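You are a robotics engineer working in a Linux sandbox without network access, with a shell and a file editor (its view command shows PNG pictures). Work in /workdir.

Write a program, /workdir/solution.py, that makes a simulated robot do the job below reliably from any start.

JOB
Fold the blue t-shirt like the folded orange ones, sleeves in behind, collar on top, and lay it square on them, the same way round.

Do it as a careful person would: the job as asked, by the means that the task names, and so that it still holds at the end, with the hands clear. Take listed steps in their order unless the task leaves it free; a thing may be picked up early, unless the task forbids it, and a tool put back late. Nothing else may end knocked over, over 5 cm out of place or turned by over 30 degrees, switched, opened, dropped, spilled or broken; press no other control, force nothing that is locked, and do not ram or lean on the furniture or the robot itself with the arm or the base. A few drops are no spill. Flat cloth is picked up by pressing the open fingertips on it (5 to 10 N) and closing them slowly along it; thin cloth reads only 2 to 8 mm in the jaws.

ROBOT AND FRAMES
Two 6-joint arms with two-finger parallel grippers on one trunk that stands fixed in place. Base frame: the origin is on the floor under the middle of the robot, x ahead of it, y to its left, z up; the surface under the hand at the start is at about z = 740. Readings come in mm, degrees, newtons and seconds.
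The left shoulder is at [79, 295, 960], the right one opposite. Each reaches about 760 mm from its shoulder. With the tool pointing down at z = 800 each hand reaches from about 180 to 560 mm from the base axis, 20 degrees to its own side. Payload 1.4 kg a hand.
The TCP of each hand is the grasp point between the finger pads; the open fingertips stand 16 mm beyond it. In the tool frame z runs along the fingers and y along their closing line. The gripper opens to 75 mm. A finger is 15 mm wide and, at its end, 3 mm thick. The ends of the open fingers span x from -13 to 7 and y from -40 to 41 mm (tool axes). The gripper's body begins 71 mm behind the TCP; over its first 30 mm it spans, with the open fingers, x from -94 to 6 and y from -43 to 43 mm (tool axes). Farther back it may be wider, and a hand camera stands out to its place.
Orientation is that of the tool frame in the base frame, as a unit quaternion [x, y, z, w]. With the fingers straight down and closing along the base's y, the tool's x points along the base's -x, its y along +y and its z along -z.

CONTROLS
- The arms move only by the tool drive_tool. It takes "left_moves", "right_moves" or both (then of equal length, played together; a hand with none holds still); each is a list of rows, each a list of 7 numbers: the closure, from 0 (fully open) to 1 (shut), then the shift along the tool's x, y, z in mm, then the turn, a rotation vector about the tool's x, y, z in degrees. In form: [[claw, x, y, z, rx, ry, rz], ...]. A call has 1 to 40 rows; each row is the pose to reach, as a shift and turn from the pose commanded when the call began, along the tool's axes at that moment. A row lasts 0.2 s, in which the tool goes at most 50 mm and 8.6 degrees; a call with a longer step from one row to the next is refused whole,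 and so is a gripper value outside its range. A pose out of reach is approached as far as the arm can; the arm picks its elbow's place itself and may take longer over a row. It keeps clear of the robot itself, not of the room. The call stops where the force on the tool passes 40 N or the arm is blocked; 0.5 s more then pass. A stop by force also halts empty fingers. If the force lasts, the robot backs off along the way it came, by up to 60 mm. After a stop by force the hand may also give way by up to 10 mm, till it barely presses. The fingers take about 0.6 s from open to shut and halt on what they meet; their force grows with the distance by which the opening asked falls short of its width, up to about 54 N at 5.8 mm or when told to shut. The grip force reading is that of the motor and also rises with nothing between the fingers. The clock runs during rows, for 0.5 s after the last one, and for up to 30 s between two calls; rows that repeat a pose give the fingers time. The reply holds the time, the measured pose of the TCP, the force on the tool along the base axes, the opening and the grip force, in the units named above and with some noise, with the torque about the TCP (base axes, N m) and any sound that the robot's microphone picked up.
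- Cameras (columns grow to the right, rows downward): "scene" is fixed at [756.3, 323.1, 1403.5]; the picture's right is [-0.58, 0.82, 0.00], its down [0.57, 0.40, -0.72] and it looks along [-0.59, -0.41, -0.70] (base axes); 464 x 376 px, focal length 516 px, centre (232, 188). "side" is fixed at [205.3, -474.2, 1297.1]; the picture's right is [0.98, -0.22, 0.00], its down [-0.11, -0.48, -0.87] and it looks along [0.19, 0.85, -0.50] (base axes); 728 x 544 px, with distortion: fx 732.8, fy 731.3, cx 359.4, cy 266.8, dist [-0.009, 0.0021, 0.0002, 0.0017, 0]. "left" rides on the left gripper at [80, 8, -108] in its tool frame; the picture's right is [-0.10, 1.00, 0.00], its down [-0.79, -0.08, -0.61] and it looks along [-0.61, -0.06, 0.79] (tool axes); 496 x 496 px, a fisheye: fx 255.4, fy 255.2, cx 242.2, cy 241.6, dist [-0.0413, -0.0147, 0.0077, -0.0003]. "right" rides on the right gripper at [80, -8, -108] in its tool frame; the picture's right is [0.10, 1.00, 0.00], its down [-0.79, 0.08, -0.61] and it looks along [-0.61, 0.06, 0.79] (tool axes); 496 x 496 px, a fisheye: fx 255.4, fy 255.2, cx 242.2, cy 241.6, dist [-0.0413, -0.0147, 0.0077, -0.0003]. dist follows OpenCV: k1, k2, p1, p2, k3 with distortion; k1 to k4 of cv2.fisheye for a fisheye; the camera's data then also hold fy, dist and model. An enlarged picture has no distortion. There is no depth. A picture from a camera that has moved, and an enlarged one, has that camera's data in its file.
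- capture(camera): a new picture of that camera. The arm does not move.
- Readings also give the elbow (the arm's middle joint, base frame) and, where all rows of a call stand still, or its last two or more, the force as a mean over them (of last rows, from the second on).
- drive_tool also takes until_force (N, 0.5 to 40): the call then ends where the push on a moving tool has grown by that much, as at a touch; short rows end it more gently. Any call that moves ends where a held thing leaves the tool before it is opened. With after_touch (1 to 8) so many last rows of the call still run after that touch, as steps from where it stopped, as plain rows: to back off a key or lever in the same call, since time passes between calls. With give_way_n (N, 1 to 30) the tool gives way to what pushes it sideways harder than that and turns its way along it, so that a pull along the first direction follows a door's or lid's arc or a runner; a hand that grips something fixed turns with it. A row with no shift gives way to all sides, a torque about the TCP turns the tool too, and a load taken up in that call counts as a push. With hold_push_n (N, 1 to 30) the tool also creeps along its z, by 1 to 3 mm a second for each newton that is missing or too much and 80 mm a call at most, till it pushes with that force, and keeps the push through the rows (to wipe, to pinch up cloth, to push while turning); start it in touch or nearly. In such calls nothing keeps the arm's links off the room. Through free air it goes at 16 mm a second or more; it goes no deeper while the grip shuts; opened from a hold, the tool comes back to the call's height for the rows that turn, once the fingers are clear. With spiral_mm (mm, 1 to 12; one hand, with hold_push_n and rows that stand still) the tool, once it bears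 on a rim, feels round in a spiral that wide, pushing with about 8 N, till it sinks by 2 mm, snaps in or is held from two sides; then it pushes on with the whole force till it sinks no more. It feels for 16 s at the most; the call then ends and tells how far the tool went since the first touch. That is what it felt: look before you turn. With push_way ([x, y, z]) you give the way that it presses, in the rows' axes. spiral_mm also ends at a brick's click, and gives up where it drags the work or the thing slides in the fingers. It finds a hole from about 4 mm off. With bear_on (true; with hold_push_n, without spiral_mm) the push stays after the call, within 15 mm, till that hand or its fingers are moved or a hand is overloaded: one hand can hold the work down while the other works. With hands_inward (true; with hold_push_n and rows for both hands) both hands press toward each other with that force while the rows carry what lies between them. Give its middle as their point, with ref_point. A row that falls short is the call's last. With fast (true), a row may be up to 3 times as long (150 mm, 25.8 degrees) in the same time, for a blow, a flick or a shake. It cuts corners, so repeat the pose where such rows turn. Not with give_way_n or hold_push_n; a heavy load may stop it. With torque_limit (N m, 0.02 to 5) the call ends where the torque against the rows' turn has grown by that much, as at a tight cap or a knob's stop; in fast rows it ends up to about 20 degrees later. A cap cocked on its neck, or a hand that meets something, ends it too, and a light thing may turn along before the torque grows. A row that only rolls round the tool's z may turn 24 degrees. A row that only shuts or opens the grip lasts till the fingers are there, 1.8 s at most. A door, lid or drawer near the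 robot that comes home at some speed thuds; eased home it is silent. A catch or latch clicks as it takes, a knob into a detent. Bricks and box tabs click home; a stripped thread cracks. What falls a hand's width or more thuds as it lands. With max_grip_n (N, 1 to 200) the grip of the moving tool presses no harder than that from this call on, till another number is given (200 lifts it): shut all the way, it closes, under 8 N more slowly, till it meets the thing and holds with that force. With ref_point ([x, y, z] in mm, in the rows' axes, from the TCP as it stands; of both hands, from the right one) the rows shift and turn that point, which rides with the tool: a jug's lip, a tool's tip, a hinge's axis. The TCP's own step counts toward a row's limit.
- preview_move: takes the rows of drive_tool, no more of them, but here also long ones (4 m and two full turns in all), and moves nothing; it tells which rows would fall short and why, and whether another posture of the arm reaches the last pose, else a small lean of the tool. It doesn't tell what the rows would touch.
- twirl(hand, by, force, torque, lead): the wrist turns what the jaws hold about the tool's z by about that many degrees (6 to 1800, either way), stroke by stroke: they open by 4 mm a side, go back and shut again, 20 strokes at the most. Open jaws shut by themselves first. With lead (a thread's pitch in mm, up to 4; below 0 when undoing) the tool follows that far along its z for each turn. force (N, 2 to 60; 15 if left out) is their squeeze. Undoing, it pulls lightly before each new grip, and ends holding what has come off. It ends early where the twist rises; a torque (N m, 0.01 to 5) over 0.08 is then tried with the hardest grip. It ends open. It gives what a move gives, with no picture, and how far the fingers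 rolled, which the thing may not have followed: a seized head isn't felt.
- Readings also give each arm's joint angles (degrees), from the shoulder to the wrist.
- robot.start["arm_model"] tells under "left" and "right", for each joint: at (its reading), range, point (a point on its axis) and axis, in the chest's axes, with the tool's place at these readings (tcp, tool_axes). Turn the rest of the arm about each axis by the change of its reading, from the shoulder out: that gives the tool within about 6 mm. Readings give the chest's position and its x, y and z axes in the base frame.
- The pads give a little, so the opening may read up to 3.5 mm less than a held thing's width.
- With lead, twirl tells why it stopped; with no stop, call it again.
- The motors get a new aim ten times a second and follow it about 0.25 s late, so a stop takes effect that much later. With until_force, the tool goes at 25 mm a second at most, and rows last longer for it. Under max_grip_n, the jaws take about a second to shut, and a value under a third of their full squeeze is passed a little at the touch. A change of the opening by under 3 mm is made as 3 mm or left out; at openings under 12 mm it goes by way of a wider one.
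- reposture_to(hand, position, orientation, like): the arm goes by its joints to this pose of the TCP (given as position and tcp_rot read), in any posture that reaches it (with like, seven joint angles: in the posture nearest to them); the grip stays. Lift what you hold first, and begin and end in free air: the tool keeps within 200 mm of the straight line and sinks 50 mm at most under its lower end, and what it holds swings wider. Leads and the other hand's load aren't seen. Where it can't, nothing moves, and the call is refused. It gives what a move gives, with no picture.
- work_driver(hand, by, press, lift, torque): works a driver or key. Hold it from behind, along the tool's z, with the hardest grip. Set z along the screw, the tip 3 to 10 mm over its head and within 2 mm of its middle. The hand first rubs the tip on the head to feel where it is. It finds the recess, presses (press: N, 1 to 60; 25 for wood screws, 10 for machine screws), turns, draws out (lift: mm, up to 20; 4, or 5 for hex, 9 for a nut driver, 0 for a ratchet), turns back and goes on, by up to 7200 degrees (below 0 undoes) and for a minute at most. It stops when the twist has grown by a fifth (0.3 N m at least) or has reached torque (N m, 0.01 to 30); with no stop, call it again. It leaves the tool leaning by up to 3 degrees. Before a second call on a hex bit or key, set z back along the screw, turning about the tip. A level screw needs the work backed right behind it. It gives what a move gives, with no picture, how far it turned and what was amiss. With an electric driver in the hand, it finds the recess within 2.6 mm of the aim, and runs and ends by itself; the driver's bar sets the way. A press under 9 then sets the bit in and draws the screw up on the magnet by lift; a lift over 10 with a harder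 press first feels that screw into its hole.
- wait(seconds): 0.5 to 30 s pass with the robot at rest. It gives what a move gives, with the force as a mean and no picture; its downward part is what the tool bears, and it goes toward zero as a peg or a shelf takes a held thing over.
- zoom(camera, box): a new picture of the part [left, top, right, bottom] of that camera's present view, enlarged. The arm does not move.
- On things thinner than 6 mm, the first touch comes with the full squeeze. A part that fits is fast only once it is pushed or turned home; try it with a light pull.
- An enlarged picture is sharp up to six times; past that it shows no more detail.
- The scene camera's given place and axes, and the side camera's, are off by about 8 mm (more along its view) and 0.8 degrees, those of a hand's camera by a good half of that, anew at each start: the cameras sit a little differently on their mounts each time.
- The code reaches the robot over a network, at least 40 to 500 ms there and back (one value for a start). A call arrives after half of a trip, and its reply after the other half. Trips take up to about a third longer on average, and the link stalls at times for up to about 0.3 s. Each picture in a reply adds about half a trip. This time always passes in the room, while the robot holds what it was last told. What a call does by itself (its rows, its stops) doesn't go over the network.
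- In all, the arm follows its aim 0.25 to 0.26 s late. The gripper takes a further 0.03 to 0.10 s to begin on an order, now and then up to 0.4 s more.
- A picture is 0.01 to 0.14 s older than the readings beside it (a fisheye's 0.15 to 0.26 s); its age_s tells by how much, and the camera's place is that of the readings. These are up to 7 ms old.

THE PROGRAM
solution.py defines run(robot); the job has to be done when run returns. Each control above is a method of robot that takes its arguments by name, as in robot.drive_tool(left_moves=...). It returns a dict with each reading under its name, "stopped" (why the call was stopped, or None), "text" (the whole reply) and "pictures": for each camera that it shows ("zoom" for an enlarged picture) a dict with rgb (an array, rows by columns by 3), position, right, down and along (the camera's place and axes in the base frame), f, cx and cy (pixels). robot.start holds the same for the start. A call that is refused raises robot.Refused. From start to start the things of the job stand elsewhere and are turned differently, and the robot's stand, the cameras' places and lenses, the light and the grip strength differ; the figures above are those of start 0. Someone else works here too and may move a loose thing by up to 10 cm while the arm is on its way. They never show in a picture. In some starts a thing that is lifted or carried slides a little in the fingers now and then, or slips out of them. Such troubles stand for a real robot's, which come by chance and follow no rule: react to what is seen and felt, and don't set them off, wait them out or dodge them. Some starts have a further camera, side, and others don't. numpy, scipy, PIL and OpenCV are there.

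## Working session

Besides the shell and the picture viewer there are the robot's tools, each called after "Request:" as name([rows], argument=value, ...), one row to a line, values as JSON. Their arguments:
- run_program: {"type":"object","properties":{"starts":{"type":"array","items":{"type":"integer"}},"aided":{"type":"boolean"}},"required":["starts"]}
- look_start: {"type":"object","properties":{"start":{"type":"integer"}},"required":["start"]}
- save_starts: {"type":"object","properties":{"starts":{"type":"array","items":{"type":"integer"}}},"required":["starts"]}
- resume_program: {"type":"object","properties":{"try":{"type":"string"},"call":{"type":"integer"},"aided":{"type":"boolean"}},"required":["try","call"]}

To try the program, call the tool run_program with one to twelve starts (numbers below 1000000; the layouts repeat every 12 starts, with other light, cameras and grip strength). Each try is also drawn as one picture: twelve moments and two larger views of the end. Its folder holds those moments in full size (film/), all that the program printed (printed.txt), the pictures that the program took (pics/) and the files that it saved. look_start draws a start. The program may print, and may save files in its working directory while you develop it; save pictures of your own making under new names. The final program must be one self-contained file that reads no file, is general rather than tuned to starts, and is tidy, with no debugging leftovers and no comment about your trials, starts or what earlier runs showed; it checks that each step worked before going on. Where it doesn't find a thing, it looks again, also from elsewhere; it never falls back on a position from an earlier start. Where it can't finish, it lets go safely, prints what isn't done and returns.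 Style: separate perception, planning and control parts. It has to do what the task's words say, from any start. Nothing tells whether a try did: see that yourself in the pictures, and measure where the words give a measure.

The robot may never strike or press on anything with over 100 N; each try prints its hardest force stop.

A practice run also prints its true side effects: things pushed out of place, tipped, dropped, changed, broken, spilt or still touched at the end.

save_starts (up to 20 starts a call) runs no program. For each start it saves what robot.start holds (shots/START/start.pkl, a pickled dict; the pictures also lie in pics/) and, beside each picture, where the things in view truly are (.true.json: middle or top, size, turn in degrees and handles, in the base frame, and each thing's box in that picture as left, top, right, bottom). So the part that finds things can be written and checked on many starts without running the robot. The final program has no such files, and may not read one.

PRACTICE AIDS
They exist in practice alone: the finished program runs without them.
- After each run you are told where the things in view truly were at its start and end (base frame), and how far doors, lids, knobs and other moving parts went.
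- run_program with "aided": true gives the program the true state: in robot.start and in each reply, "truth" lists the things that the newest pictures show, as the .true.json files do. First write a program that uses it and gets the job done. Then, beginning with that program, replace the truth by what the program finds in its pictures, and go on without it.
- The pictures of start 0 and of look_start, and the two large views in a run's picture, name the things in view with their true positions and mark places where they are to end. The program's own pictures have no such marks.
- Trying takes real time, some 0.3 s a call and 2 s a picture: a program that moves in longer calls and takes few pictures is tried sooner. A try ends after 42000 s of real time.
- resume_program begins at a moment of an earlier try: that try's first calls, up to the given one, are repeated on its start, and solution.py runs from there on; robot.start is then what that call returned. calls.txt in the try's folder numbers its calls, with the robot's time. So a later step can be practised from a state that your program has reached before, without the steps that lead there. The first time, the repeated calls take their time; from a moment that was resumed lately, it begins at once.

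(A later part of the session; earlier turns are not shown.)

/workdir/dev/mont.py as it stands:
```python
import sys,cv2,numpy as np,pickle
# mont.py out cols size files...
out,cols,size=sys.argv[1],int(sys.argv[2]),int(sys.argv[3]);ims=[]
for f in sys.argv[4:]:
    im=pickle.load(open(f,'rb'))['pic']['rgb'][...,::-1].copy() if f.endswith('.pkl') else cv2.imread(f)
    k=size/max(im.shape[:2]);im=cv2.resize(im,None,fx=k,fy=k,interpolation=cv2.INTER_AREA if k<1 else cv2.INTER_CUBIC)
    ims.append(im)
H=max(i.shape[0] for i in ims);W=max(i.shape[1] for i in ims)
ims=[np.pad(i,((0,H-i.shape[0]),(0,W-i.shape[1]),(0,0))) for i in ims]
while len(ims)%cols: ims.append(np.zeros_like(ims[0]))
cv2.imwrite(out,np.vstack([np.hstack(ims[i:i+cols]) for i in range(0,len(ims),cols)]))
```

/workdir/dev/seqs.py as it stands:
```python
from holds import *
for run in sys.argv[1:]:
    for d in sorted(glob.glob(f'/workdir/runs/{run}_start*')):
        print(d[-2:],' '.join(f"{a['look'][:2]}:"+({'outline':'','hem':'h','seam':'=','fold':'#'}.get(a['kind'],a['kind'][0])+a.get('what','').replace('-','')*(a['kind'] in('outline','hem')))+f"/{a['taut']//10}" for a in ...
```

Request:
run_program(starts=[184,196,208,185,197,209,188,200,180,181,182,191], aided=true)

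```text
start 184: the program ran to its end; ended at 1159 s after 596 calls; force stops 0; side effects: none; picture: runs/048_start184/film.png
truly, at the start (base frame, mm): blue t-shirt middle [459.0, -356.0, 766.0], its own corners (two of the hem, then the upper outer ends) [[419.0, -313.0, 746.0], [472.0, -321.0, 742.0], [431.0, -377.0, 741.0], [596.0, -305.0, 747.0]], the middle of its top edge [509.0, -381.0, 742.0], 20% lying open; folded orange t-shirt middle [141.0, -578.0, 771.0], turned -158.0 degrees; folded orange t-shirt middle [146.0, -572.0, 750.0], turned -161.0 degrees
truly, at the end (base frame, mm): blue t-shirt middle [384.0, -225.0, 755.0], its own corners (two of the hem, then the upper outer ends) [[510.0, -394.0, 754.0], [457.0, -428.0, 755.0], [429.0, -78.0, 756.0], [282.0, -190.0, 777.0]], the middle of its top edge [348.0, -50.0, 761.0], 44% lying open; folded orange t-shirt middle [141.0, -578.0, 771.0], turned -158.0 degrees; folded orange t-shirt middle [146.0, -572.0, 750.0], turned -161.0 degrees
35 steps ['>> TIMEOUT\n']

start 196: the program ran to its end; ended at 1150 s after 677 calls; force stops 0; side effects: none; picture: runs/048_start196/film.png
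truly, at the start (base frame, mm): blue t-shirt middle [459.0, -356.0, 766.0], its own corners (two of the hem, then the upper outer ends) [[419.0, -313.0, 746.0], [472.0, -321.0, 742.0], [431.0, -377.0, 741.0], [596.0, -305.0, 747.0]], the middle of its top edge [509.0, -381.0, 742.0], 20% lying open; folded orange t-shirt middle [141.0, -578.0, 771.0], turned -158.0 degrees; folded orange t-shirt middle [146.0, -572.0, 750.0], turned -161.0 degrees
truly, at the end (base frame, mm): blue t-shirt middle [437.0, -353.0, 752.0], its own corners (two of the hem, then the upper outer ends) [[615.0, -453.0, 749.0], [533.0, -171.0, 749.0], [321.0, -184.0, 749.0], [377.0, -512.0, 751.0]], the middle of its top edge [332.0, -315.0, 745.0], 52% lying open; folded orange t-shirt middle [137.0, -600.0, 771.0], turned -160.0 degrees; folded orange t-shirt middle [137.0, -591.0, 750.0], turned -161.0 degrees
41 steps ['>> TIMEOUT\n']

start 208: the program ran to its end; ended at 1024 s after 628 calls; force stops 0; side effects: none; picture: runs/048_start208/film.png
truly, at the start (base frame, mm): blue t-shirt middle [459.0, -356.0, 766.0], its own corners (two of the hem, then the upper outer ends) [[419.0, -313.0, 746.0], [472.0, -321.0, 742.0], [431.0, -377.0, 741.0], [596.0, -305.0, 747.0]], the middle of its top edge [509.0, -381.0, 742.0], 20% lying open; folded orange t-shirt middle [141.0, -578.0, 771.0], turned -158.0 degrees; folded orange t-shirt middle [146.0, -572.0, 750.0], turned -161.0 degrees
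truly, at the end (base frame, mm): blue t-shirt middle [146.0, -579.0, 794.0], its own corners (two of the hem, then the upper outer ends) [[187.0, -649.0, 793.0], [149.0, -692.0, 791.0], [148.0, -668.0, 800.0], [163.0, -615.0, 791.0]], the middle of its top edge [190.0, -688.0, 789.0], 29% lying open; folded orange t-shirt middle [153.0, -582.0, 771.0], turned -165.0 degrees; folded orange t-shirt middle [150.0, -575.0, 750.0], turned -166.0 degrees
46 steps ['>> DONE None False\n']

start 185: the program ran to its end; ended at 1610 s after 770 calls; force stops 0; side effects: none; picture: runs/048_start185/film.png
truly, at the start (base frame, mm): blue t-shirt middle [392.0, 265.0, 766.0], its own corners (two of the hem, then the upper outer ends) [[383.0, 206.0, 746.0], [357.0, 253.0, 742.0], [425.0, 256.0, 741.0], [266.0, 339.0, 747.0]], the middle of its top edge [380.0, 319.0, 742.0], 20% lying open; folded orange t-shirt middle [611.0, 74.0, 771.0], turned -58.0 degrees; folded orange t-shirt middle [609.0, 73.0, 750.0], turned -61.0 degrees
truly, at the end (base frame, mm): blue t-shirt middle [601.0, 81.0, 795.0], its own corners (two of the hem, then the upper outer ends) [[674.0, 172.0, 783.0], [716.0, 107.0, 788.0], [648.0, 104.0, 794.0], [654.0, 80.0, 803.0]], the middle of its top edge [704.0, 136.0, 797.0], 28% lying open; folded orange t-shirt middle [612.0, 65.0, 771.0], turned -64.0 degrees; folded orange t-shirt middle [608.0, 70.0, 750.0], turned -57.0 degrees
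52 steps ['>> DONE None False\n']

start 197: the program ran to its end; ended at 1831 s after 860 calls; force stops 0; side effects: none; picture: runs/048_start197/film.png
truly, at the start (base frame, mm): blue t-shirt middle [392.0, 265.0, 766.0], its own corners (two of the hem, then the upper outer ends) [[383.0, 206.0, 746.0], [357.0, 253.0, 742.0], [425.0, 256.0, 741.0], [266.0, 339.0, 747.0]], the middle of its top edge [380.0, 319.0, 742.0], 20% lying open; folded orange t-shirt middle [611.0, 74.0, 771.0], turned -58.0 degrees; folded orange t-shirt middle [609.0, 73.0, 750.0], turned -61.0 degrees
truly, at the end (base frame, mm): blue t-shirt middle [601.0, 76.0, 795.0], its own corners (two of the hem, then the upper outer ends) [[648.0, 167.0, 794.0], [728.0, 98.0, 783.0], [641.0, 102.0, 790.0], [659.0, 90.0, 809.0]], the middle of its top edge [678.0, 169.0, 780.0], 29% lying open; folded orange t-shirt middle [599.0, 74.0, 771.0], turned -54.0 degrees; folded orange t-shirt middle [608.0, 66.0, 750.0], turned -57.0 degrees
57 steps ['>> DONE None False\n']

start 209: the program ran to its end; ended at 722 s after 306 calls; force stops 0; side effects: none; picture: runs/048_start209/film.png
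truly, at the start (base frame, mm): blue t-shirt middle [392.0, 265.0, 766.0], its own corners (two of the hem, then the upper outer ends) [[383.0, 206.0, 746.0], [357.0, 253.0, 742.0], [425.0, 256.0, 741.0], [266.0, 339.0, 747.0]], the middle of its top edge [380.0, 319.0, 742.0], 20% lying open; folded orange t-shirt middle [611.0, 74.0, 771.0], turned -58.0 degrees; folded orange t-shirt middle [609.0, 73.0, 750.0], turned -61.0 degrees
truly, at the end (base frame, mm): blue t-shirt middle [633.0, 42.0, 793.0], its own corners (two of the hem, then the upper outer ends) [[655.0, 172.0, 783.0], [730.0, 116.0, 789.0], [659.0, 94.0, 788.0], [700.0, 60.0, 798.0]], the middle of its top edge [703.0, 126.0, 789.0], 28% lying open; folded orange t-shirt middle [635.0, 56.0, 771.0], turned -34.0 degrees; folded orange t-shirt middle [632.0, 61.0, 750.0], turned -37.0 degrees
22 steps ['>> DONE None True\n']

start 188: the program ran to its end; ended at 1161 s after 526 calls; force stops 1, the hardest at 43 N; side effects: none; picture: runs/048_start188/film.png
truly, at the start (base frame, mm): blue t-shirt middle [281.0, -335.0, 766.0], its own corners (two of the hem, then the upper outer ends) [[235.0, -296.0, 746.0], [289.0, -298.0, 742.0], [256.0, -359.0, 741.0], [410.0, -266.0, 747.0]], the middle of its top edge [333.0, -352.0, 742.0], 20% lying open; folded orange t-shirt middle [109.0, -698.0, 771.0], turned -122.0 degrees; folded orange t-shirt middle [115.0, -691.0, 750.0], turned -125.0 degrees
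truly, at the end (base frame, mm): blue t-shirt middle [130.0, -703.0, 794.0], its own corners (two of the hem, then the upper outer ends) [[253.0, -742.0, 782.0], [194.0, -817.0, 790.0], [164.0, -752.0, 791.0], [161.0, -750.0, 794.0]], the middle of its top edge [216.0, -774.0, 793.0], 28% lying open; folded orange t-shirt middle [132.0, -702.0, 771.0], turned -126.0 degrees; folded orange t-shirt middle [140.0, -704.0, 750.0], turned -128.0 degrees
35 steps ['>> DONE None False\n']

start 200: the program ran to its end; ended at 835 s after 398 calls; force stops 0; side effects: ct pile was pushed out of place; ct pile was pushed out of place; picture: runs/048_start200/film.png
truly, at the start (base frame, mm): blue t-shirt middle [281.0, -335.0, 766.0], its own corners (two of the hem, then the upper outer ends) [[235.0, -296.0, 746.0], [289.0, -298.0, 742.0], [256.0, -359.0, 741.0], [410.0, -266.0, 747.0]], the middle of its top edge [333.0, -352.0, 742.0], 20% lying open; folded orange t-shirt middle [109.0, -698.0, 771.0], turned -122.0 degrees
truly, at the end (base frame, mm): blue t-shirt middle [96.0, -861.0, 774.0], its own corners (two of the hem, then the upper outer ends) [[154.0, -942.0, 762.0], [88.0, -1006.0, 757.0], [135.0, -892.0, 794.0], [145.0, -892.0, 781.0]], the middle of its top edge [115.0, -970.0, 771.0], 28% lying open; folded orange t-shirt middle [102.0, -859.0, 750.0], turned -159.0 degrees
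30 steps ['>> DONE None True\n']

start 180: the program ran to its end; ended at 431 s after 238 calls; force stops 0; side effects: none; picture: runs/048_start180/film.png
truly, at the start (base frame, mm): blue t-shirt middle [490.0, 77.0, 766.0], its own corners (two of the hem, then the upper outer ends) [[435.0, 53.0, 746.0], [461.0, 100.0, 742.0], [500.0, 44.0, 741.0], [487.0, 223.0, 747.0]], the middle of its top edge [529.0, 116.0, 742.0], 20% lying open; folded orange t-shirt middle [559.0, -316.0, 771.0], turned -92.0 degrees; folded orange t-shirt middle [557.0, -315.0, 750.0], turned -95.0 degrees
truly, at the end (base frame, mm): blue t-shirt middle [540.0, -312.0, 793.0], its own corners (two of the hem, then the upper outer ends) [[666.0, -266.0, 792.0], [662.0, -366.0, 794.0], [593.0, -310.0, 795.0], [593.0, -339.0, 786.0]], the middle of its top edge [638.0, -336.0, 797.0], 29% lying open; folded orange t-shirt middle [549.0, -314.0, 771.0], turned -98.0 degrees; folded orange t-shirt middle [546.0, -322.0, 750.0], turned -101.0 degrees
16 steps ['>> DONE None False\n']

start 181: the program ran to its end; ended at 1009 s after 526 calls; force stops 0; side effects: none; picture: runs/048_start181/film.png
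truly, at the start (base frame, mm): blue t-shirt middle [498.0, 130.0, 766.0], its own corners (two of the hem, then the upper outer ends) [[442.0, 109.0, 746.0], [471.0, 155.0, 742.0], [507.0, 96.0, 741.0], [504.0, 276.0, 747.0]], the middle of its top edge [540.0, 166.0, 742.0], 20% lying open; folded orange t-shirt middle [450.0, -377.0, 771.0], turned -80.0 degrees; folded orange t-shirt middle [450.0, -367.0, 750.0], turned -83.0 degrees
truly, at the end (base frame, mm): blue t-shirt middle [436.0, -389.0, 793.0], its own corners (two of the hem, then the upper outer ends) [[541.0, -322.0, 783.0], [544.0, -422.0, 790.0], [494.0, -402.0, 806.0], [481.0, -408.0, 796.0]], the middle of its top edge [559.0, -380.0, 783.0], 30% lying open; folded orange t-shirt middle [448.0, -373.0, 771.0], turned -83.0 degrees; folded orange t-shirt middle [449.0, -368.0, 750.0], turned -85.0 degrees
38 steps ['>> DONE None False\n']

start 182: the program ran to its end; ended at 314 s after 184 calls; force stops 0; side effects: none; picture: runs/048_start182/film.png
truly, at the start (base frame, mm): blue t-shirt middle [445.0, -49.0, 766.0], its own corners (two of the hem, then the upper outer ends) [[386.0, -50.0, 746.0], [428.0, -17.0, 742.0], [442.0, -84.0, 741.0], [498.0, 87.0, 747.0]], the middle of its top edge [497.0, -29.0, 742.0], 20% lying open; folded orange t-shirt middle [494.0, -412.0, 771.0], turned -107.0 degrees; folded orange t-shirt middle [492.0, -409.0, 750.0], turned -110.0 degrees
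truly, at the end (base frame, mm): blue t-shirt middle [476.0, -415.0, 794.0], its own corners (two of the hem, then the upper outer ends) [[577.0, -408.0, 786.0], [569.0, -495.0, 787.0], [521.0, -415.0, 787.0], [526.0, -475.0, 797.0]], the middle of its top edge [586.0, -454.0, 783.0], 27% lying open; folded orange t-shirt middle [490.0, -412.0, 771.0], turned -106.0 degrees; folded orange t-shirt middle [487.0, -413.0, 750.0], turned -108.0 degrees
12 steps ['>> DONE None False\n']

start 191: the program ran to its end; ended at 1267 s after 698 calls; force stops 0; side effects: none; picture: runs/048_start191/film.png
truly, at the start (base frame, mm): blue t-shirt middle [500.0, 82.0, 766.0], its own corners (two of the hem, then the upper outer ends) [[446.0, 57.0, 746.0], [470.0, 105.0, 742.0], [511.0, 49.0, 741.0], [493.0, 228.0, 747.0]], the middle of its top edge [539.0, 122.0, 742.0], 20% lying open; folded orange t-shirt middle [569.0, -292.0, 771.0], turned -111.0 degrees; folded orange t-shirt middle [568.0, -286.0, 750.0], turned -114.0 degrees
truly, at the end (base frame, mm): blue t-shirt middle [539.0, -269.0, 791.0], its own corners (two of the hem, then the upper outer ends) [[668.0, -286.0, 803.0], [635.0, -378.0, 798.0], [592.0, -358.0, 793.0], [566.0, -303.0, 789.0]], the middle of its top edge [636.0, -302.0, 796.0], 31% lying open; folded orange t-shirt middle [564.0, -275.0, 771.0], turned -116.0 degrees; folded orange t-shirt middle [560.0, -272.0, 750.0], turned -118.0 degrees
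49 steps ['>> TIMEOUT\n']
```

```bash
cd /workdir/dev; cat > fin.py <<'EOF'
"final stack views: fin.py run"
import sys,glob,os
F=[]
for d in sorted(glob.glob(f'/workdir/runs/{sys.argv[1]}_start*')):
    f=sorted(glob.glob(d+'/top_*_inspect_blue.png'),key=lambda s:int(s.split('top_')[1].split('_')[0]))
    g=sorted(glob.glob(d+'/top_*_restore_blue.png'),key=lambda s:int(s.split('top_')[1].split('_')[0]))
    F+=f[-1:]+g[-1:]
os.system('python3 /workdir/dev/mont.py /tmp/m.png 6 320 '+' '.join(F))
EOF
python3 fin.py 048; python3 seqs.py 048 | cut -c1-420; for s in 200 209; do python3 pl.py 048 $s | cut -c1-170; done
```

```text
80 02:H0S1/14 03:S0x/43 04:S0S1/48 05:hH0H1/26 06:=/35 07:=/42 08:#/44
81 02:H0S1/15 03:H1S0/35 04:hH1x/18 05:hNS0/16 06:hH0H1/25 07:=/33 08:=/38 09:#/43 10:#/45 11:#/44 12:=/42 13:#/44 14:=/42 15:#/44 18:H0H1/24 19:H1S1/13 20:S1x/21 21:H0S1/35 22:=/43 23:#/44 24:=/40 25:#/44 26:=/39 27:#/43
82 02:H0S1/39 03:NS1/28 04:hH0H1/15 05:=/35 06:#/45
84 02:H0x/0 03:H0x/26 04:xx/38 05:H0S0/33 06:S1x/22 07:H0S1/21 08:hH1S0/30 09:=/31 10:xx/38 11:H1S0/41 12:H1S1/45 13:S0S1/42 14:hH0H1/32 15:=/31 16:=/37 17:=/42 18:#/44 19:hNS0/24 20:xx/35 21:=/42 22:#/41 23:=/47 24:S1x/30 25:S0x/31 26:S1x/32 27:xx/41 28:=/46 29:=/43 30:=/44 31:Nx/49 32:S0x/41 33:Nx/40 34:S1x/29
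85 08:H0S1/42 09:S0S1/50 10:hH0H1/31 11:=/37 12:H0S1/38 13:=/38 14:#/46 15:#/45 16:=/43 17:=/45 18:#/44 20:H1N/44 21:H0S1/31 22:H1x/32 23:H0x/28 24:hH1x/26 25:S1x/30 26:hxx/26 27:hS1x/27 28:xx/32 29:S1x/23 30:xx/27 31:S1x/22 32:Nx/37 33:S0x/46 34:Nx/46 35:S1x/42 36:NS0/17 37:hH0H1/21 38:=/34 39:=/44 40:#/43 43:#/44
88 03:S1x/21 04:H1x/27 05:H0S1/38 06:H0S0/45 07:H0x/38 08:H0S0/44 09:S1x/17 10:hH1S0/30 11:=/27 12:hH1x/25 13:hH0N/31 14:=/38 15:#/43 17:#/44
91 02:H0S1/39 03:NS0/31 04:hH1S0/17 05:H0S1/37 06:H0S0/49 07:S0S1/46 08:hH0H1/28 09:=/33 10:hH0H1/27 11:S0x/29 12:H0S1/19 13:H1S0/34 14:=/42 15:#/44 35:S1x/25 36:H0S1/33 37:S0S1/49 38:hH0H1/31 39:=/31 40:hH1x/27 41:S1x/28 42:hH0H1/29 43:=/35 44:#/42
96 02:H0S1/41 03:S0S1/45 04:hH0H1/33 05:=/38 06:#/44 36:S1x/37 37:H1S1/28 38:NS0/18 39:S0S1/47 40:S0S1/45 41:NS0/34 42:xx/33 43:S1x/32 44:hNS0/24 45:hS0x/31 46:S1x/39 47:S0x/25 48:NS1/14 49:Nx/46 50:=/43 51:H0S0/41 52:NS1/33 53:H1x/45 54:hNS0/23 55:hH0S1/26 56:=/0 57:=/38
97 08:H0S1/40 09:S0S1/43 10:hH0H1/26 11:=/34 12:=/41 15:#/45 53:S0x/0 54:S0x/36 55:hxx/0 56:hxx/33 57:hxx/33 58:S0S1/46 59:H0S0/53 60:H1S0/27 62:S0x/38 63:H1S1/43 64:S0S1/45 65:hH0H1/26 66:=/33 67:=/40 70:#/42
00 04:Nx/20 05:NS0/31 06:hH1x/21 07:=/32 08:#/36 09:H1S0/35 10:=/39 11:=/42 12:#/43
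08 02:H0S1/41 03:S0S1/48 04:hH0H1/31 05:=/35 06:#/44 09:xx/26 10:H1x/47 11:H1N/44 12:H0S1/40 13:hH0H1/25 14:=/34 15:=/37 16:=/42 17:#/42 18:#/45 19:#/44 20:=/46 21:#/46 23:H1N/45 24:=/44 25:=/46 26:#/44 27:#/45 28:#/43
09 10:H0S1/39 11:S0x/30 12:hH0H1/32 13:=/33 14:=/43 15:#/44

sta214 Pr t-12 l10 r413 105,-692,-30>218,-696,2>>373,-541,64 T u207,-691,8 | l203,-685,5 slip -1,-10 242,225
sta228 Pr t-8 l0 r448 215,-683,8>363,-599,39>>446,-451,70 T u377,-620,35 | l379,-622,32 slip -2,-10 238,222
sta244 Dr t15 a-10 r442 381,-608,35>357,-533,24>>373,-300,-8 T u339,-528,42 | l338,-528,39 slip -4,-9 237,222
sta258 Pr t-14 l0 r351 344,-517,42>313,-550,52 T u308,-563,54 | l302,-554,52 slip -5,-9 236,222
sta272 Pr t-14 l0 r413 315,-550,55>447,-317,30 !stack: a hand fell short T u466,-355,38 | l469,-356,35 slip -3,-9 238,217
sta288 Pr t-12 l10 r302 463,-344,38>497,-315,32 T u505,-325,29 | l506,-322,26 slip -5,-8 238,216
res326 Pr t-12 l-10 r447 503,-314,29>499,-428,3>>352,-595,-50 T u490,-416,-12 | l505,-365,6
res334 Pr t-8 l0 r460 488,-401,-11>402,-565,-45>>239,-652,-79 T u406,-575,-51
res342 Pr t-12 l-22 r479 401,-548,-53>297,-591,-58>>190,-625,-63 T l329,-639,-50
res350 Pr t-14 l0 r427 316,-601,-50>116,-703,-40 T 
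res358 Pr t-14 l0 r446 197,-740,-37>159,-765,-41 T l190,-793,-46
res366 Pr t-14 l0 r457 184,-764,-45>157,-778,-44 T l184,-801,-47
res374 Pr t-14 l0 r457 179,-770,-47>152,-784,-44 T l177,-807,-47
res382 Pr t-12 l-22 r509 172,-776,-47>71,-800,-71>>-32,-781,-95 T l89,-860,-69

spr28 Pl t-12 l-22 r531 602,72,32>609,-2,15 T u618,4,6 | l613,9,4 slip -3,1 244,214
spr38 Pl t-12 l-22 r501 602,10,6>650,-100,28 T u669,-77,41 | l668,-81,39 slip -4,3 243,215
spr52 Pr t-12 l-22 r592 656,-75,41>696,-129,44>>740,-181,47 T u710,-126,46 | l708,-127,43 slip 6,0 252,214
spr66 Pr t-12 l-22 r581 693,-125,45>736,-166,48 T u752,-159,52 | l749,-155,49 slip -3,3 242,215
sta212 Dr t41 a50 r632 744,-159,52>715,-140,48>>545,41,26 T u726,-141,53 | l722,-136,51 slip -3,4 242,216
sta224 Dr t37 a50 r608 716,-143,53>682,-121,49>>539,17,31 T u695,-121,54 | l691,-116,52 slip -3,5 243,214
sta236 Dr t37 a-10 r614 685,-121,54>625,-77,41>>543,48,14 T u629,-81,57 | l626,-76,55 slip -3,8 243,214
sta248 Dr t30 a-10 r558 621,-83,58>560,-28,39>>519,43,20 T u555,-21,64 | l552,-18,62 slip -4,3 244,214
res282 Pr t-12 l-10 r450 548,-22,64>621,-39,78 T u618,-30,87 | l618,-33,84
res290 Pr t-12 l10 r537 612,-31,86>612,73,58 T u635,57,56 | l632,62,53
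```

View /tmp/m.png

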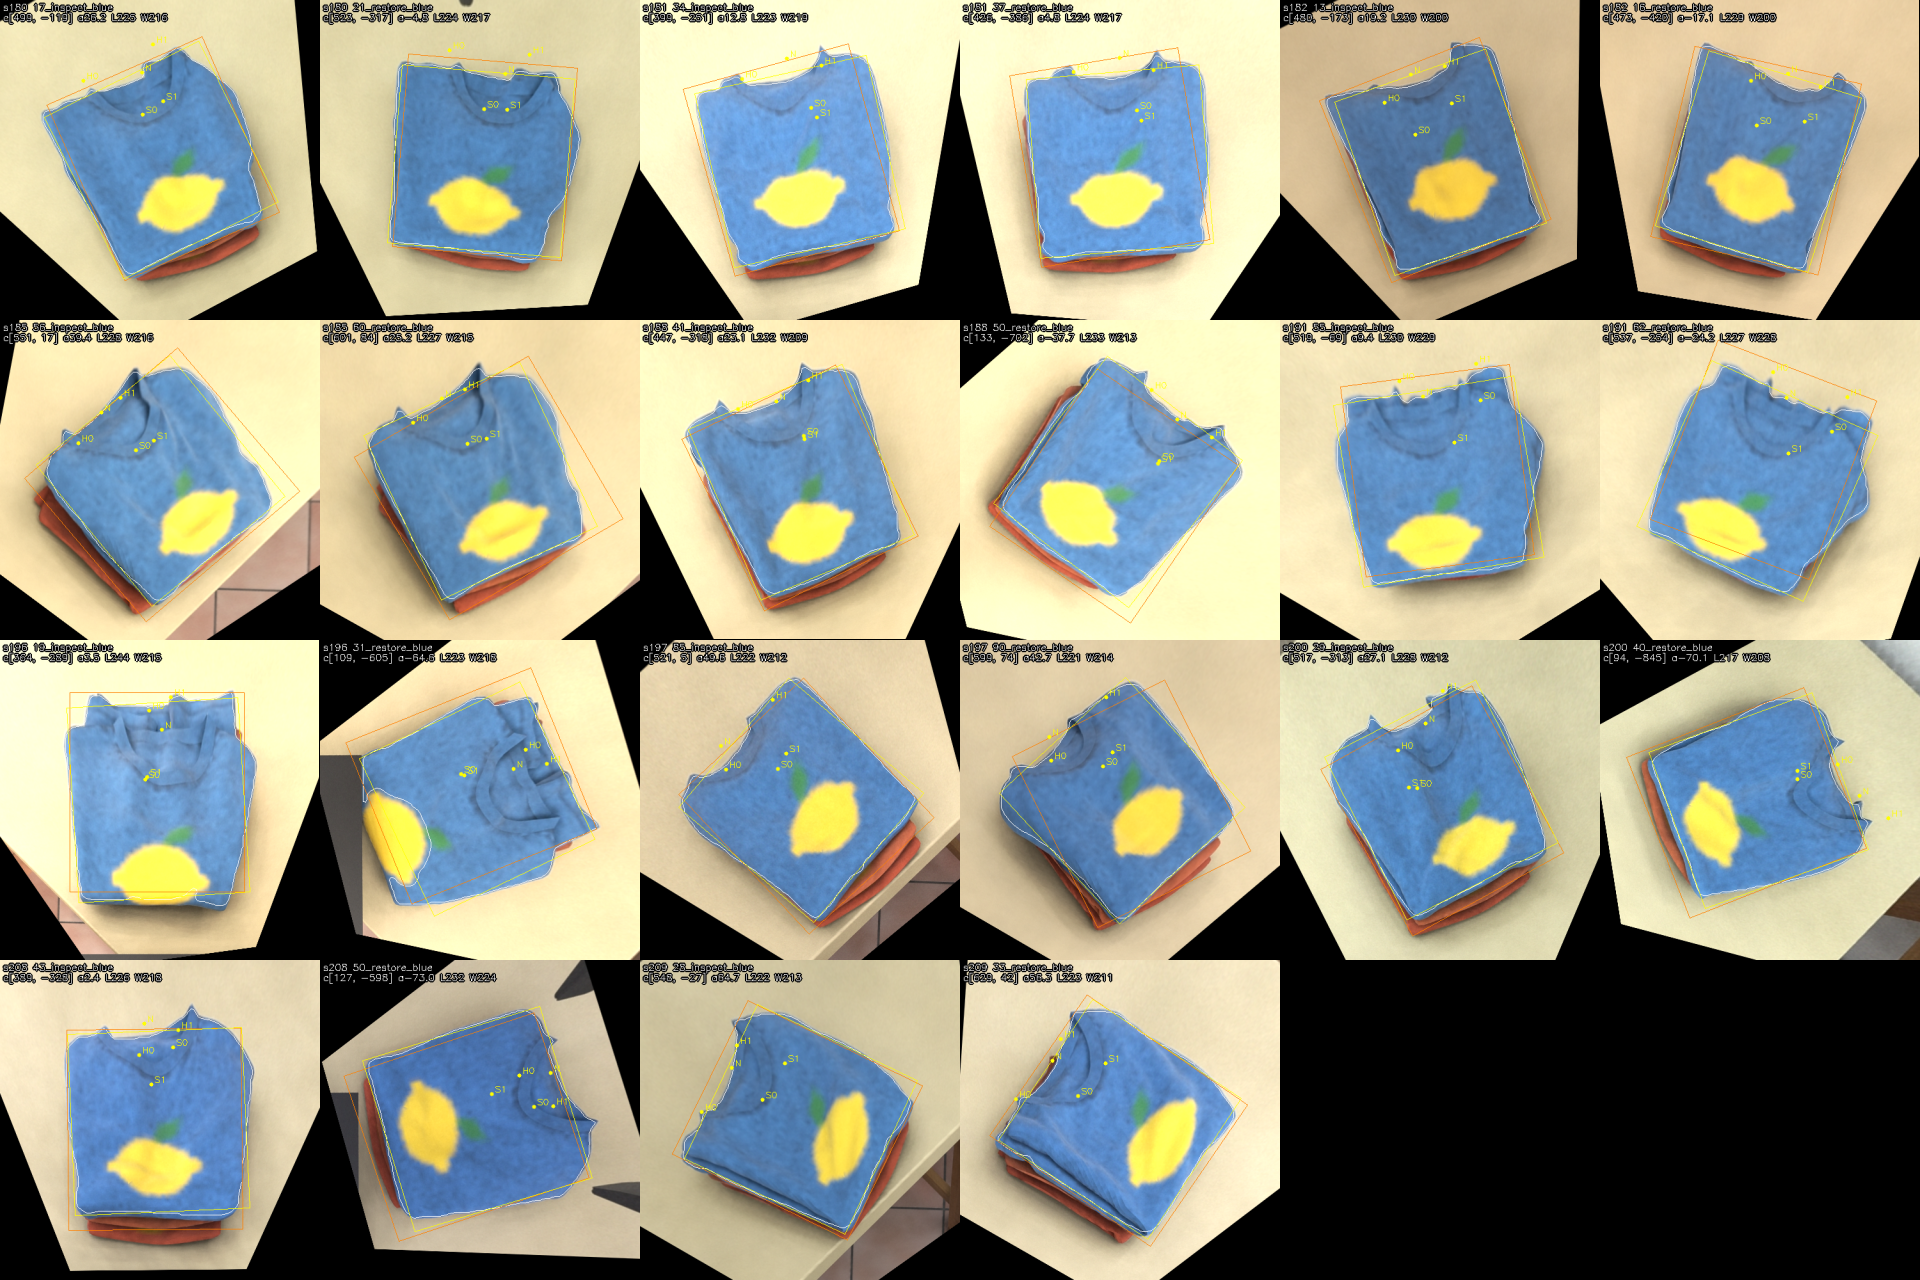

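```bash
cd /workdir/runs; for d in 048_start*; do echo "== $d"; awk '/strip_flaw/{print "   strip",$0} /packet_flaw/{l=$0; if(ins){print "   after", l; ins=0} else if(h){print "   first",l;h=0}} /STEP halve/{h=1} /STEP inspect/{ins=1} /stack_flaw/{print "      stack",$3} /^>> under/{if($3$4!=$9$10)print}' $d/log.txt | sed 's/>> [a-z]*_flaw//; s/, /,/g; s/bounds//' | cut -c1-150; done
```

```text
== 048_start180
   strip  0.59 w [207,191,177,175,177]  [[-238,-103],[231,103]] out 14 fill 0.88 print [78,-1] crease 6
   first  0.69 w [181,195,206,212,209]  [[-124,-107],[118,105]] out 6 fill 0.9 print [-37,-2] crease 0
   after  1.03 w [188,204,218,232,227]  [[-124,-116],[118,119]] out 12 fill 0.85 print [-52,2] crease 6
   after  0.85 w [192,212,225,226,205]  [[-121,-118],[115,112]] out 11 fill 0.89 print [-61,0] crease 25
      stack 0.55
== 048_start181
   strip  0.4 w [196,189,181,180,182]  [[-240,-96],[233,101]] out 9 fill 0.93 print [68,-4] crease 0
   first  2.3 w [190,208,222,225,177]  [[-122,-109],[119,117]] out 11 fill 0.9 print [-42,-13] crease 919
   strip  0.62 w [201,186,193,196,198]  [[-240,-103],[231,103]] out 8 fill 0.92 print [63,5] crease 69
   first  0.7 w [202,200,214,222,202]  [[-129,-114],[122,107]] out 9 fill 0.9 print [-44,8] crease 0
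   after  0.64 w [196,216,225,227,218]  [[-123,-113],[118,113]] out 4 fill 0.9 print [-56,8] crease 38
      stack 0.85
== 048_start182
   strip  0.65 w [198,185,175,175,180]  [[-240,-96],[234,104]] out 16 fill 0.89 print [76,-1] crease 0
   first  0.96 w [194,195,193,192,194]  [[-130,-99],[122,98]] out 5 fill 0.92 print [-28,-7] crease 6
   after  0.82 w [188,193,203,212,218]  [[-124,-107],[122,110]] out 10 fill 0.88 print [-46,-4] crease 0
      stack 0.4
== 048_start184
== 048_start185
   strip  1.12 w [203,178,171,170,174]  [[-236,-114],[230,91]] out 27 fill 0.86 print [68,5] crease 0
   strip  0.61 w [209,194,190,189,197]  [[-248,-104],[230,107]] out 15 fill 0.89 print [59,3] crease 0
   first  0.69 w [196,208,219,229,222]  [[-121,-116],[117,117]] out 9 fill 0.9 print [-61,6] crease 88
   after  0.78 w [198,209,223,228,209]  [[-124,-118],[119,111]] out 11 fill 0.89 print [-71,3] crease 131
      stack 0.77
== 048_start188
   strip  0.64 w [198,183,185,182,195]  [[-235,-96],[229,107]] out 15 fill 0.91 print [63,16] crease 31
   strip  0.82 w [197,186,186,181,194]  [[-238,-98],[232,103]] out 12 fill 0.9 print [64,20] crease 44
   first  0.82 w [183,194,207,215,225]  [[-120,-107],[117,116]] out 15 fill 0.88 print [-43,15] crease 19
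   after  0.76 w [187,200,213,219,220]  [[-126,-113],[121,110]] out 9 fill 0.89 print [-70,16] crease 194
      stack 0.66
== 048_start191
   strip  0.52 w [197,190,185,178,180]  [[-242,-97],[233,103]] out 13 fill 0.91 print [63,6] crease 0
   first  1.03 w [186,186,202,207,168]  [[-133,-110],[127,98]] out 14 fill 0.85 print [-51,8] crease 94
   after  1.26 w [192,208,223,233,207]  [[-126,-125],[122,110]] out 19 fill 0.86 print [-60,10] crease 100
   after  1.64 w [198,227,246,243,219]  [[-127,-127],[119,122]] out 12 fill 0.85 print [-68,6] crease 206
   strip  0.63 w [203,187,180,180,184]  [[-243,-104],[232,105]] out 15 fill 0.87 print [69,6] crease 112
   first  0.59 w [193,189,197,209,199]  [[-122,-105],[117,103]] out 7 fill 0.91 print [-42,6] crease 0
   after  1.21 w [196,210,222,235,242]  [[-117,-122],[114,118]] out 11 fill 0.88 print [-55,9] crease 0
   after  1.65 w [201,221,241,246,214]  [[-127,-128],[120,122]] out 13 fill 0.86 print [-70,9] crease 62
   after  1.9 w [199,230,251,241,204]  [[-126,-134],[122,121]] out 21 fill 0.84 print [-79,12] crease 150
== 048_start196
   strip  0.44 w [205,193,190,188,145]  [[-241,-101],[237,103]] out 8 fill 0.89 print [73,2] crease 0
   first  0.78 w [189,205,208,200,207]  [[-124,-105],[118,105]] out 4 fill 0.92 print [-41,0] crease 6
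   after  0.98 w [197,207,219,232,224]  [[-136,-118],[127,113]] out 11 fill 0.85 print [-65,0] crease 25
      stack 1.27
   after  1.27 w [197,210,217,230,199]  [[-135,-121],[125,108]] out 15 fill 0.85 print [-84,2] crease 319
   after  1.88 w [193,215,230,227,187]  [[-142,-123],[128,112]] out 16 fill 0.84 print [-99,2] crease 625
== 048_start197
   strip  0.98 w [219,201,196,189,193]  [[-245,-103],[231,120]] out 24 fill 0.86 print [65,-6] crease 0
   strip  0.94 w [215,199,198,193,190]  [[-246,-103],[232,112]] out 15 fill 0.89 print [64,-5] crease 0
   first  0.68 w [203,205,208,221,225]  [[-117,-117],[113,107]] out 14 fill 0.9 print [-43,-3] crease 50
   after  1.89 w [202,217,238,251,250]  [[-122,-134],[115,127]] out 19 fill 0.84 print [-60,9] crease 162
   strip  1.04 w [222,197,190,189,187]  [[-244,-119],[227,109]] out 25 fill 0.83 print [68,-6] crease 0
   first  0.85 w [193,195,207,223,206]  [[-124,-119],[119,104]] out 19 fill 0.87 print [-35,-2] crease 0
   after  0.67 w [201,205,215,224,222]  [[-119,-112],[115,113]] out 7 fill 0.9 print [-43,-1] crease 0
      stack 0.6
== 048_start200
   strip  0.47 w [206,193,186,178,180]  [[-244,-105],[234,102]] out 11 fill 0.89 print [64,-10] crease 0
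   first  0.72 w [190,200,207,211,203]  [[-121,-106],[115,109]] out 7 fill 0.89 print [-58,-11] crease 88
   after  0.97 w [195,211,214,228,206]  [[-124,-111],[119,114]] out 9 fill 0.88 print [-76,-8] crease 219
      stack 0.99
== 048_start208
   strip  0.67 w [212,196,190,187,143]  [[-237,-111],[231,106]] out 16 fill 0.84 print [73,7] crease 0
   first  1.98 w [196,214,231,241,217]  [[-125,-113],[121,135]] out 28 fill 0.84 print [-43,-6] crease 794
   strip  1.0 w [216,191,190,183,181]  [[-246,-106],[233,117]] out 24 fill 0.83 print [72,7] crease 0
   strip  0.65 w [203,187,181,184,125]  [[-243,-99],[233,107]] out 16 fill 0.85 print [71,2] crease 0
   first  0.67 w [194,210,218,228,212]  [[-128,-113],[122,114]] out 7 fill 0.9 print [-50,-1] crease 206
   after  1.0 w [205,215,227,234,191]  [[-133,-119],[123,113]] out 11 fill 0.85 print [-72,7] crease 238
      stack 0.98
== 048_start209
   strip  0.46 w [200,190,185,185,192]  [[-240,-98],[233,104]] out 11 fill 0.92 print [64,3] crease 0
   first  0.44 w [188,189,199,196,193]  [[-120,-99],[115,99]] out 4 fill 0.93 print [-51,4] crease 0
   after  0.72 w [192,212,217,219,211]  [[-124,-110],[117,110]] out 6 fill 0.89 print [-63,2] crease 175
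      stack 0.23
```

```bash
cd /workdir/dev; cat shoves.py; python3 shoves.py 048 | cut -c1-150 | grep -i "200\|209" ; grep -A14 "STEP restore call 326" ../runs/048_start200/log.txt | cut -c1-260 | sed 's/, /,/g'
```

```text
"all shoves of some runs: planned and measured result"
import sys,re,glob,numpy as np
num=lambda s:np.array([float(x) for x in re.findall(r'-?\d+\.?\d*',s)])
for run in sys.argv[1:]:
  for d in sorted(glob.glob(f'/workdir/runs/{run}*')):
    cur=None
    for l in open(d+'/log.txt'):
        if l.startswith('>> shove'):
            if cur: print(cur)
            m=re.match(r">> shove (\w+)\(hand='(\w+)', (.*?)\) from (.*?) to (.*?) goal (.*?W\d+) (\[.*?\]) (\[.*?\])",l)
            a,b,p,q=num(m[4]),num(m[5]),num(m[7]),num(m[8]);sh=np.array([79,295 if m[2]=='left' else -295])
            way=p[3]+180 if m[1]=='Pusher' and not p[5] else np.degrees(np.arctan2(*(q-p)[1::-1]))
            cur=f'{d[14:].replace("start","")} {m[1][0]}{m[2][0]} t{p[4]:.0f} l{p[5]:.0f} side{(way-a[2]+180)%360-180:.0f} r{np.linalg.norm(p[:2]-sh):.0f}-{np.linalg.norm(q[:2]-sh):.0f} {a[:3].round().astype(int).tolist()}->{b[:3].round().astype(int).tolist()}';got=False
        elif cur and 'passed its limit' in l and l.startswith('#'): cur+=' STOP'+re.search(r'row (\d+)',l)[1]+':'+re.search(r'limit at (\d+)',l)[1]
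        elif cur and not got and (l.startswith('>> pile c') or l.startswith('>> frame') and 'restore' in step): cur+=f' err {(num(l)[:3]-b[:3]).round().astype(int).tolist()}';got=True
        elif l.startswith('>> STEP'): step=l
    if cur: print(cur)
048_200 Pr t-12 l10 side0 r413-481 [105, -692, -30]->[218, -696, 2] err [-3, 13, 6]
048_200 Pr t-8 l0 side0 r448-470 [215, -683, 8]->[363, -599, 39] err [18, -9, -4]
048_200 Dr t15 l0 side73 r442-347 [381, -608, 35]->[357, -533, 24] err [-13, 16, 18]
048_200 Pr t-14 l0 side180 r351-302 [344, -517, 42]->[313, -550, 52] err [2, 0, 2]
048_200 Pr t-14 l0 side0 r413-293 [315, -550, 55]->[447, -317, 30] err [16, -27, 8]
048_200 Pr t-12 l10 side18 r302-320 [463, -344, 38]->[497, -315, 32] err [6, 1, -3]
048_200 Pr t-12 l-10 side-98 r447-490 [503, -314, 29]->[499, -428, 3] err [8, 17, -15]
048_200 Pr t-8 l0 side-90 r460-474 [488, -401, -11]->[402, -565, -45] err [6, -3, -10]
048_200 Pr t-12 l-22 side-99 r479-418 [401, -548, -53]->[297, -591, -58] err [27, -29, 6]
048_200 Pr t-14 l0 side-90 r427-364 [316, -601, -50]->[116, -703, -40] err [94, -54, 1]
048_200 Pr t-14 l0 side-90 r446-462 [197, -740, -37]->[159, -765, -41] err [35, -18, -6]
048_200 Pr t-14 l0 side-90 r457-456 [184, -764, -45]->[157, -778, -44] err [32, -11, -5]
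048_200 Pr t-14 l0 side-90 r457-453 [179, -770, -47]->[152, -784, -44] err [29, -11, -5]
048_200 Pr t-12 l-22 side-97 r509-553 [172, -776, -47]->[71, -800, -71] err [22, -51, 0]
048_209 Pl t-12 l-22 side-93 r531-604 [602, 72, 32]->[609, -2, 15] err [-7, 12, -8]
048_209 Pl t-12 l-22 side-91 r501-585 [602, 10, 6]->[650, -100, 28] err [6, 25, 13]
048_209 Pr t-12 l-22 side-100 r592-598 [656, -75, 41]->[696, -129, 44] err [-3, 4, 1]
048_209 Pr t-12 l-22 side-93 r581-607 [693, -125, 45]->[736, -166, 48] err [3, 6, 4]
048_209 Dr t41 l0 side89 r632-600 [744, -159, 52]->[715, -140, 48] err [1, -3, 4]
048_209 Dr t37 l0 side89 r608-574 [716, -143, 53]->[682, -121, 49] err [3, 0, 5]
048_209 Dr t37 l0 side88 r614-555 [685, -121, 54]->[625, -77, 41] err [-4, -6, 17]
048_209 Dr t30 l0 side80 r558-511 [621, -83, 58]->[560, -28, 39] err [-13, 5, 25]
048_209 Pr t-12 l-10 side-95 r450-493 [548, -22, 64]->[621, -39, 78] err [-6, 12, 10]
048_209 Pr t-12 l10 side28 r537-534 [612, -31, 86]->[612, 73, 58] err [21, -27, -2]
>> STEP restore call 326 t 718.1
#328 drive_tool t=720.4 real=1/4659 rows=4 {'fast': False} L [244,182,1121] F[-1,0,-2] w40.2 R [298,-313,1098] F[-1,-1,-2] w39.9 
#329 capture right real=1
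#330 zoom right real=1
>> LOOK 31_restore_blue area 48568 print 4631 cut False centre [517,-311] {'corners': [[461.0,-454.0,788.0],[677.0,-341.0,785.0],[542.0,-183.0,805.0],[371.0,-287.0,789.0]],'top_z': 822.0,'lies_open': 0.28}
>> truth [('blue t-s',[507,-326,795],None,None),('folded o',[505,-325,771],-61.0,0),('folded o',[506,-322,750],-64.0,0)]
>> box c[517,-313] a27.0 L227 W213 ragged 16 -14
>> frame c[524,-310] a27.0 L243 W213
>> shove Pusher(hand='right',width=0,tilt=-12,lean=10,cost=1.0) from c[503,-314] a29.0 L238 W216 to c[499,-428] a2.8 L238 W216 goal c[352,-595] a-49.5 L238 W216 [511,-179,740,119,-12,-10] [568,-325,740,90,-12,-10]
#332 drive_tool t=726.8 real=2/4666 rows=16 {'fast': True} L [270,360,1123] F[0,-1,-2] w40.2 R [485,-145,760] F[0,2,7] w0.0 
#334 drive_tool t=732.1 real=54/4720 rows=23 {'fast': False} L [270,360,1123] F[0,-1,1] w40.2 R [568,-285,899] F[-17,-2,-3] w0.0 
>> STEP restore call 334 t 732.1
#336 drive_tool t=734.4 real=1/4721 rows=8 {'fast': True} L [244,179,1123] F[1,1,-1] w40.2 R [293,-373,1098] F[-1,0,0] w0.0 
#337 capture right real=1
#338 zoom right real=1
```

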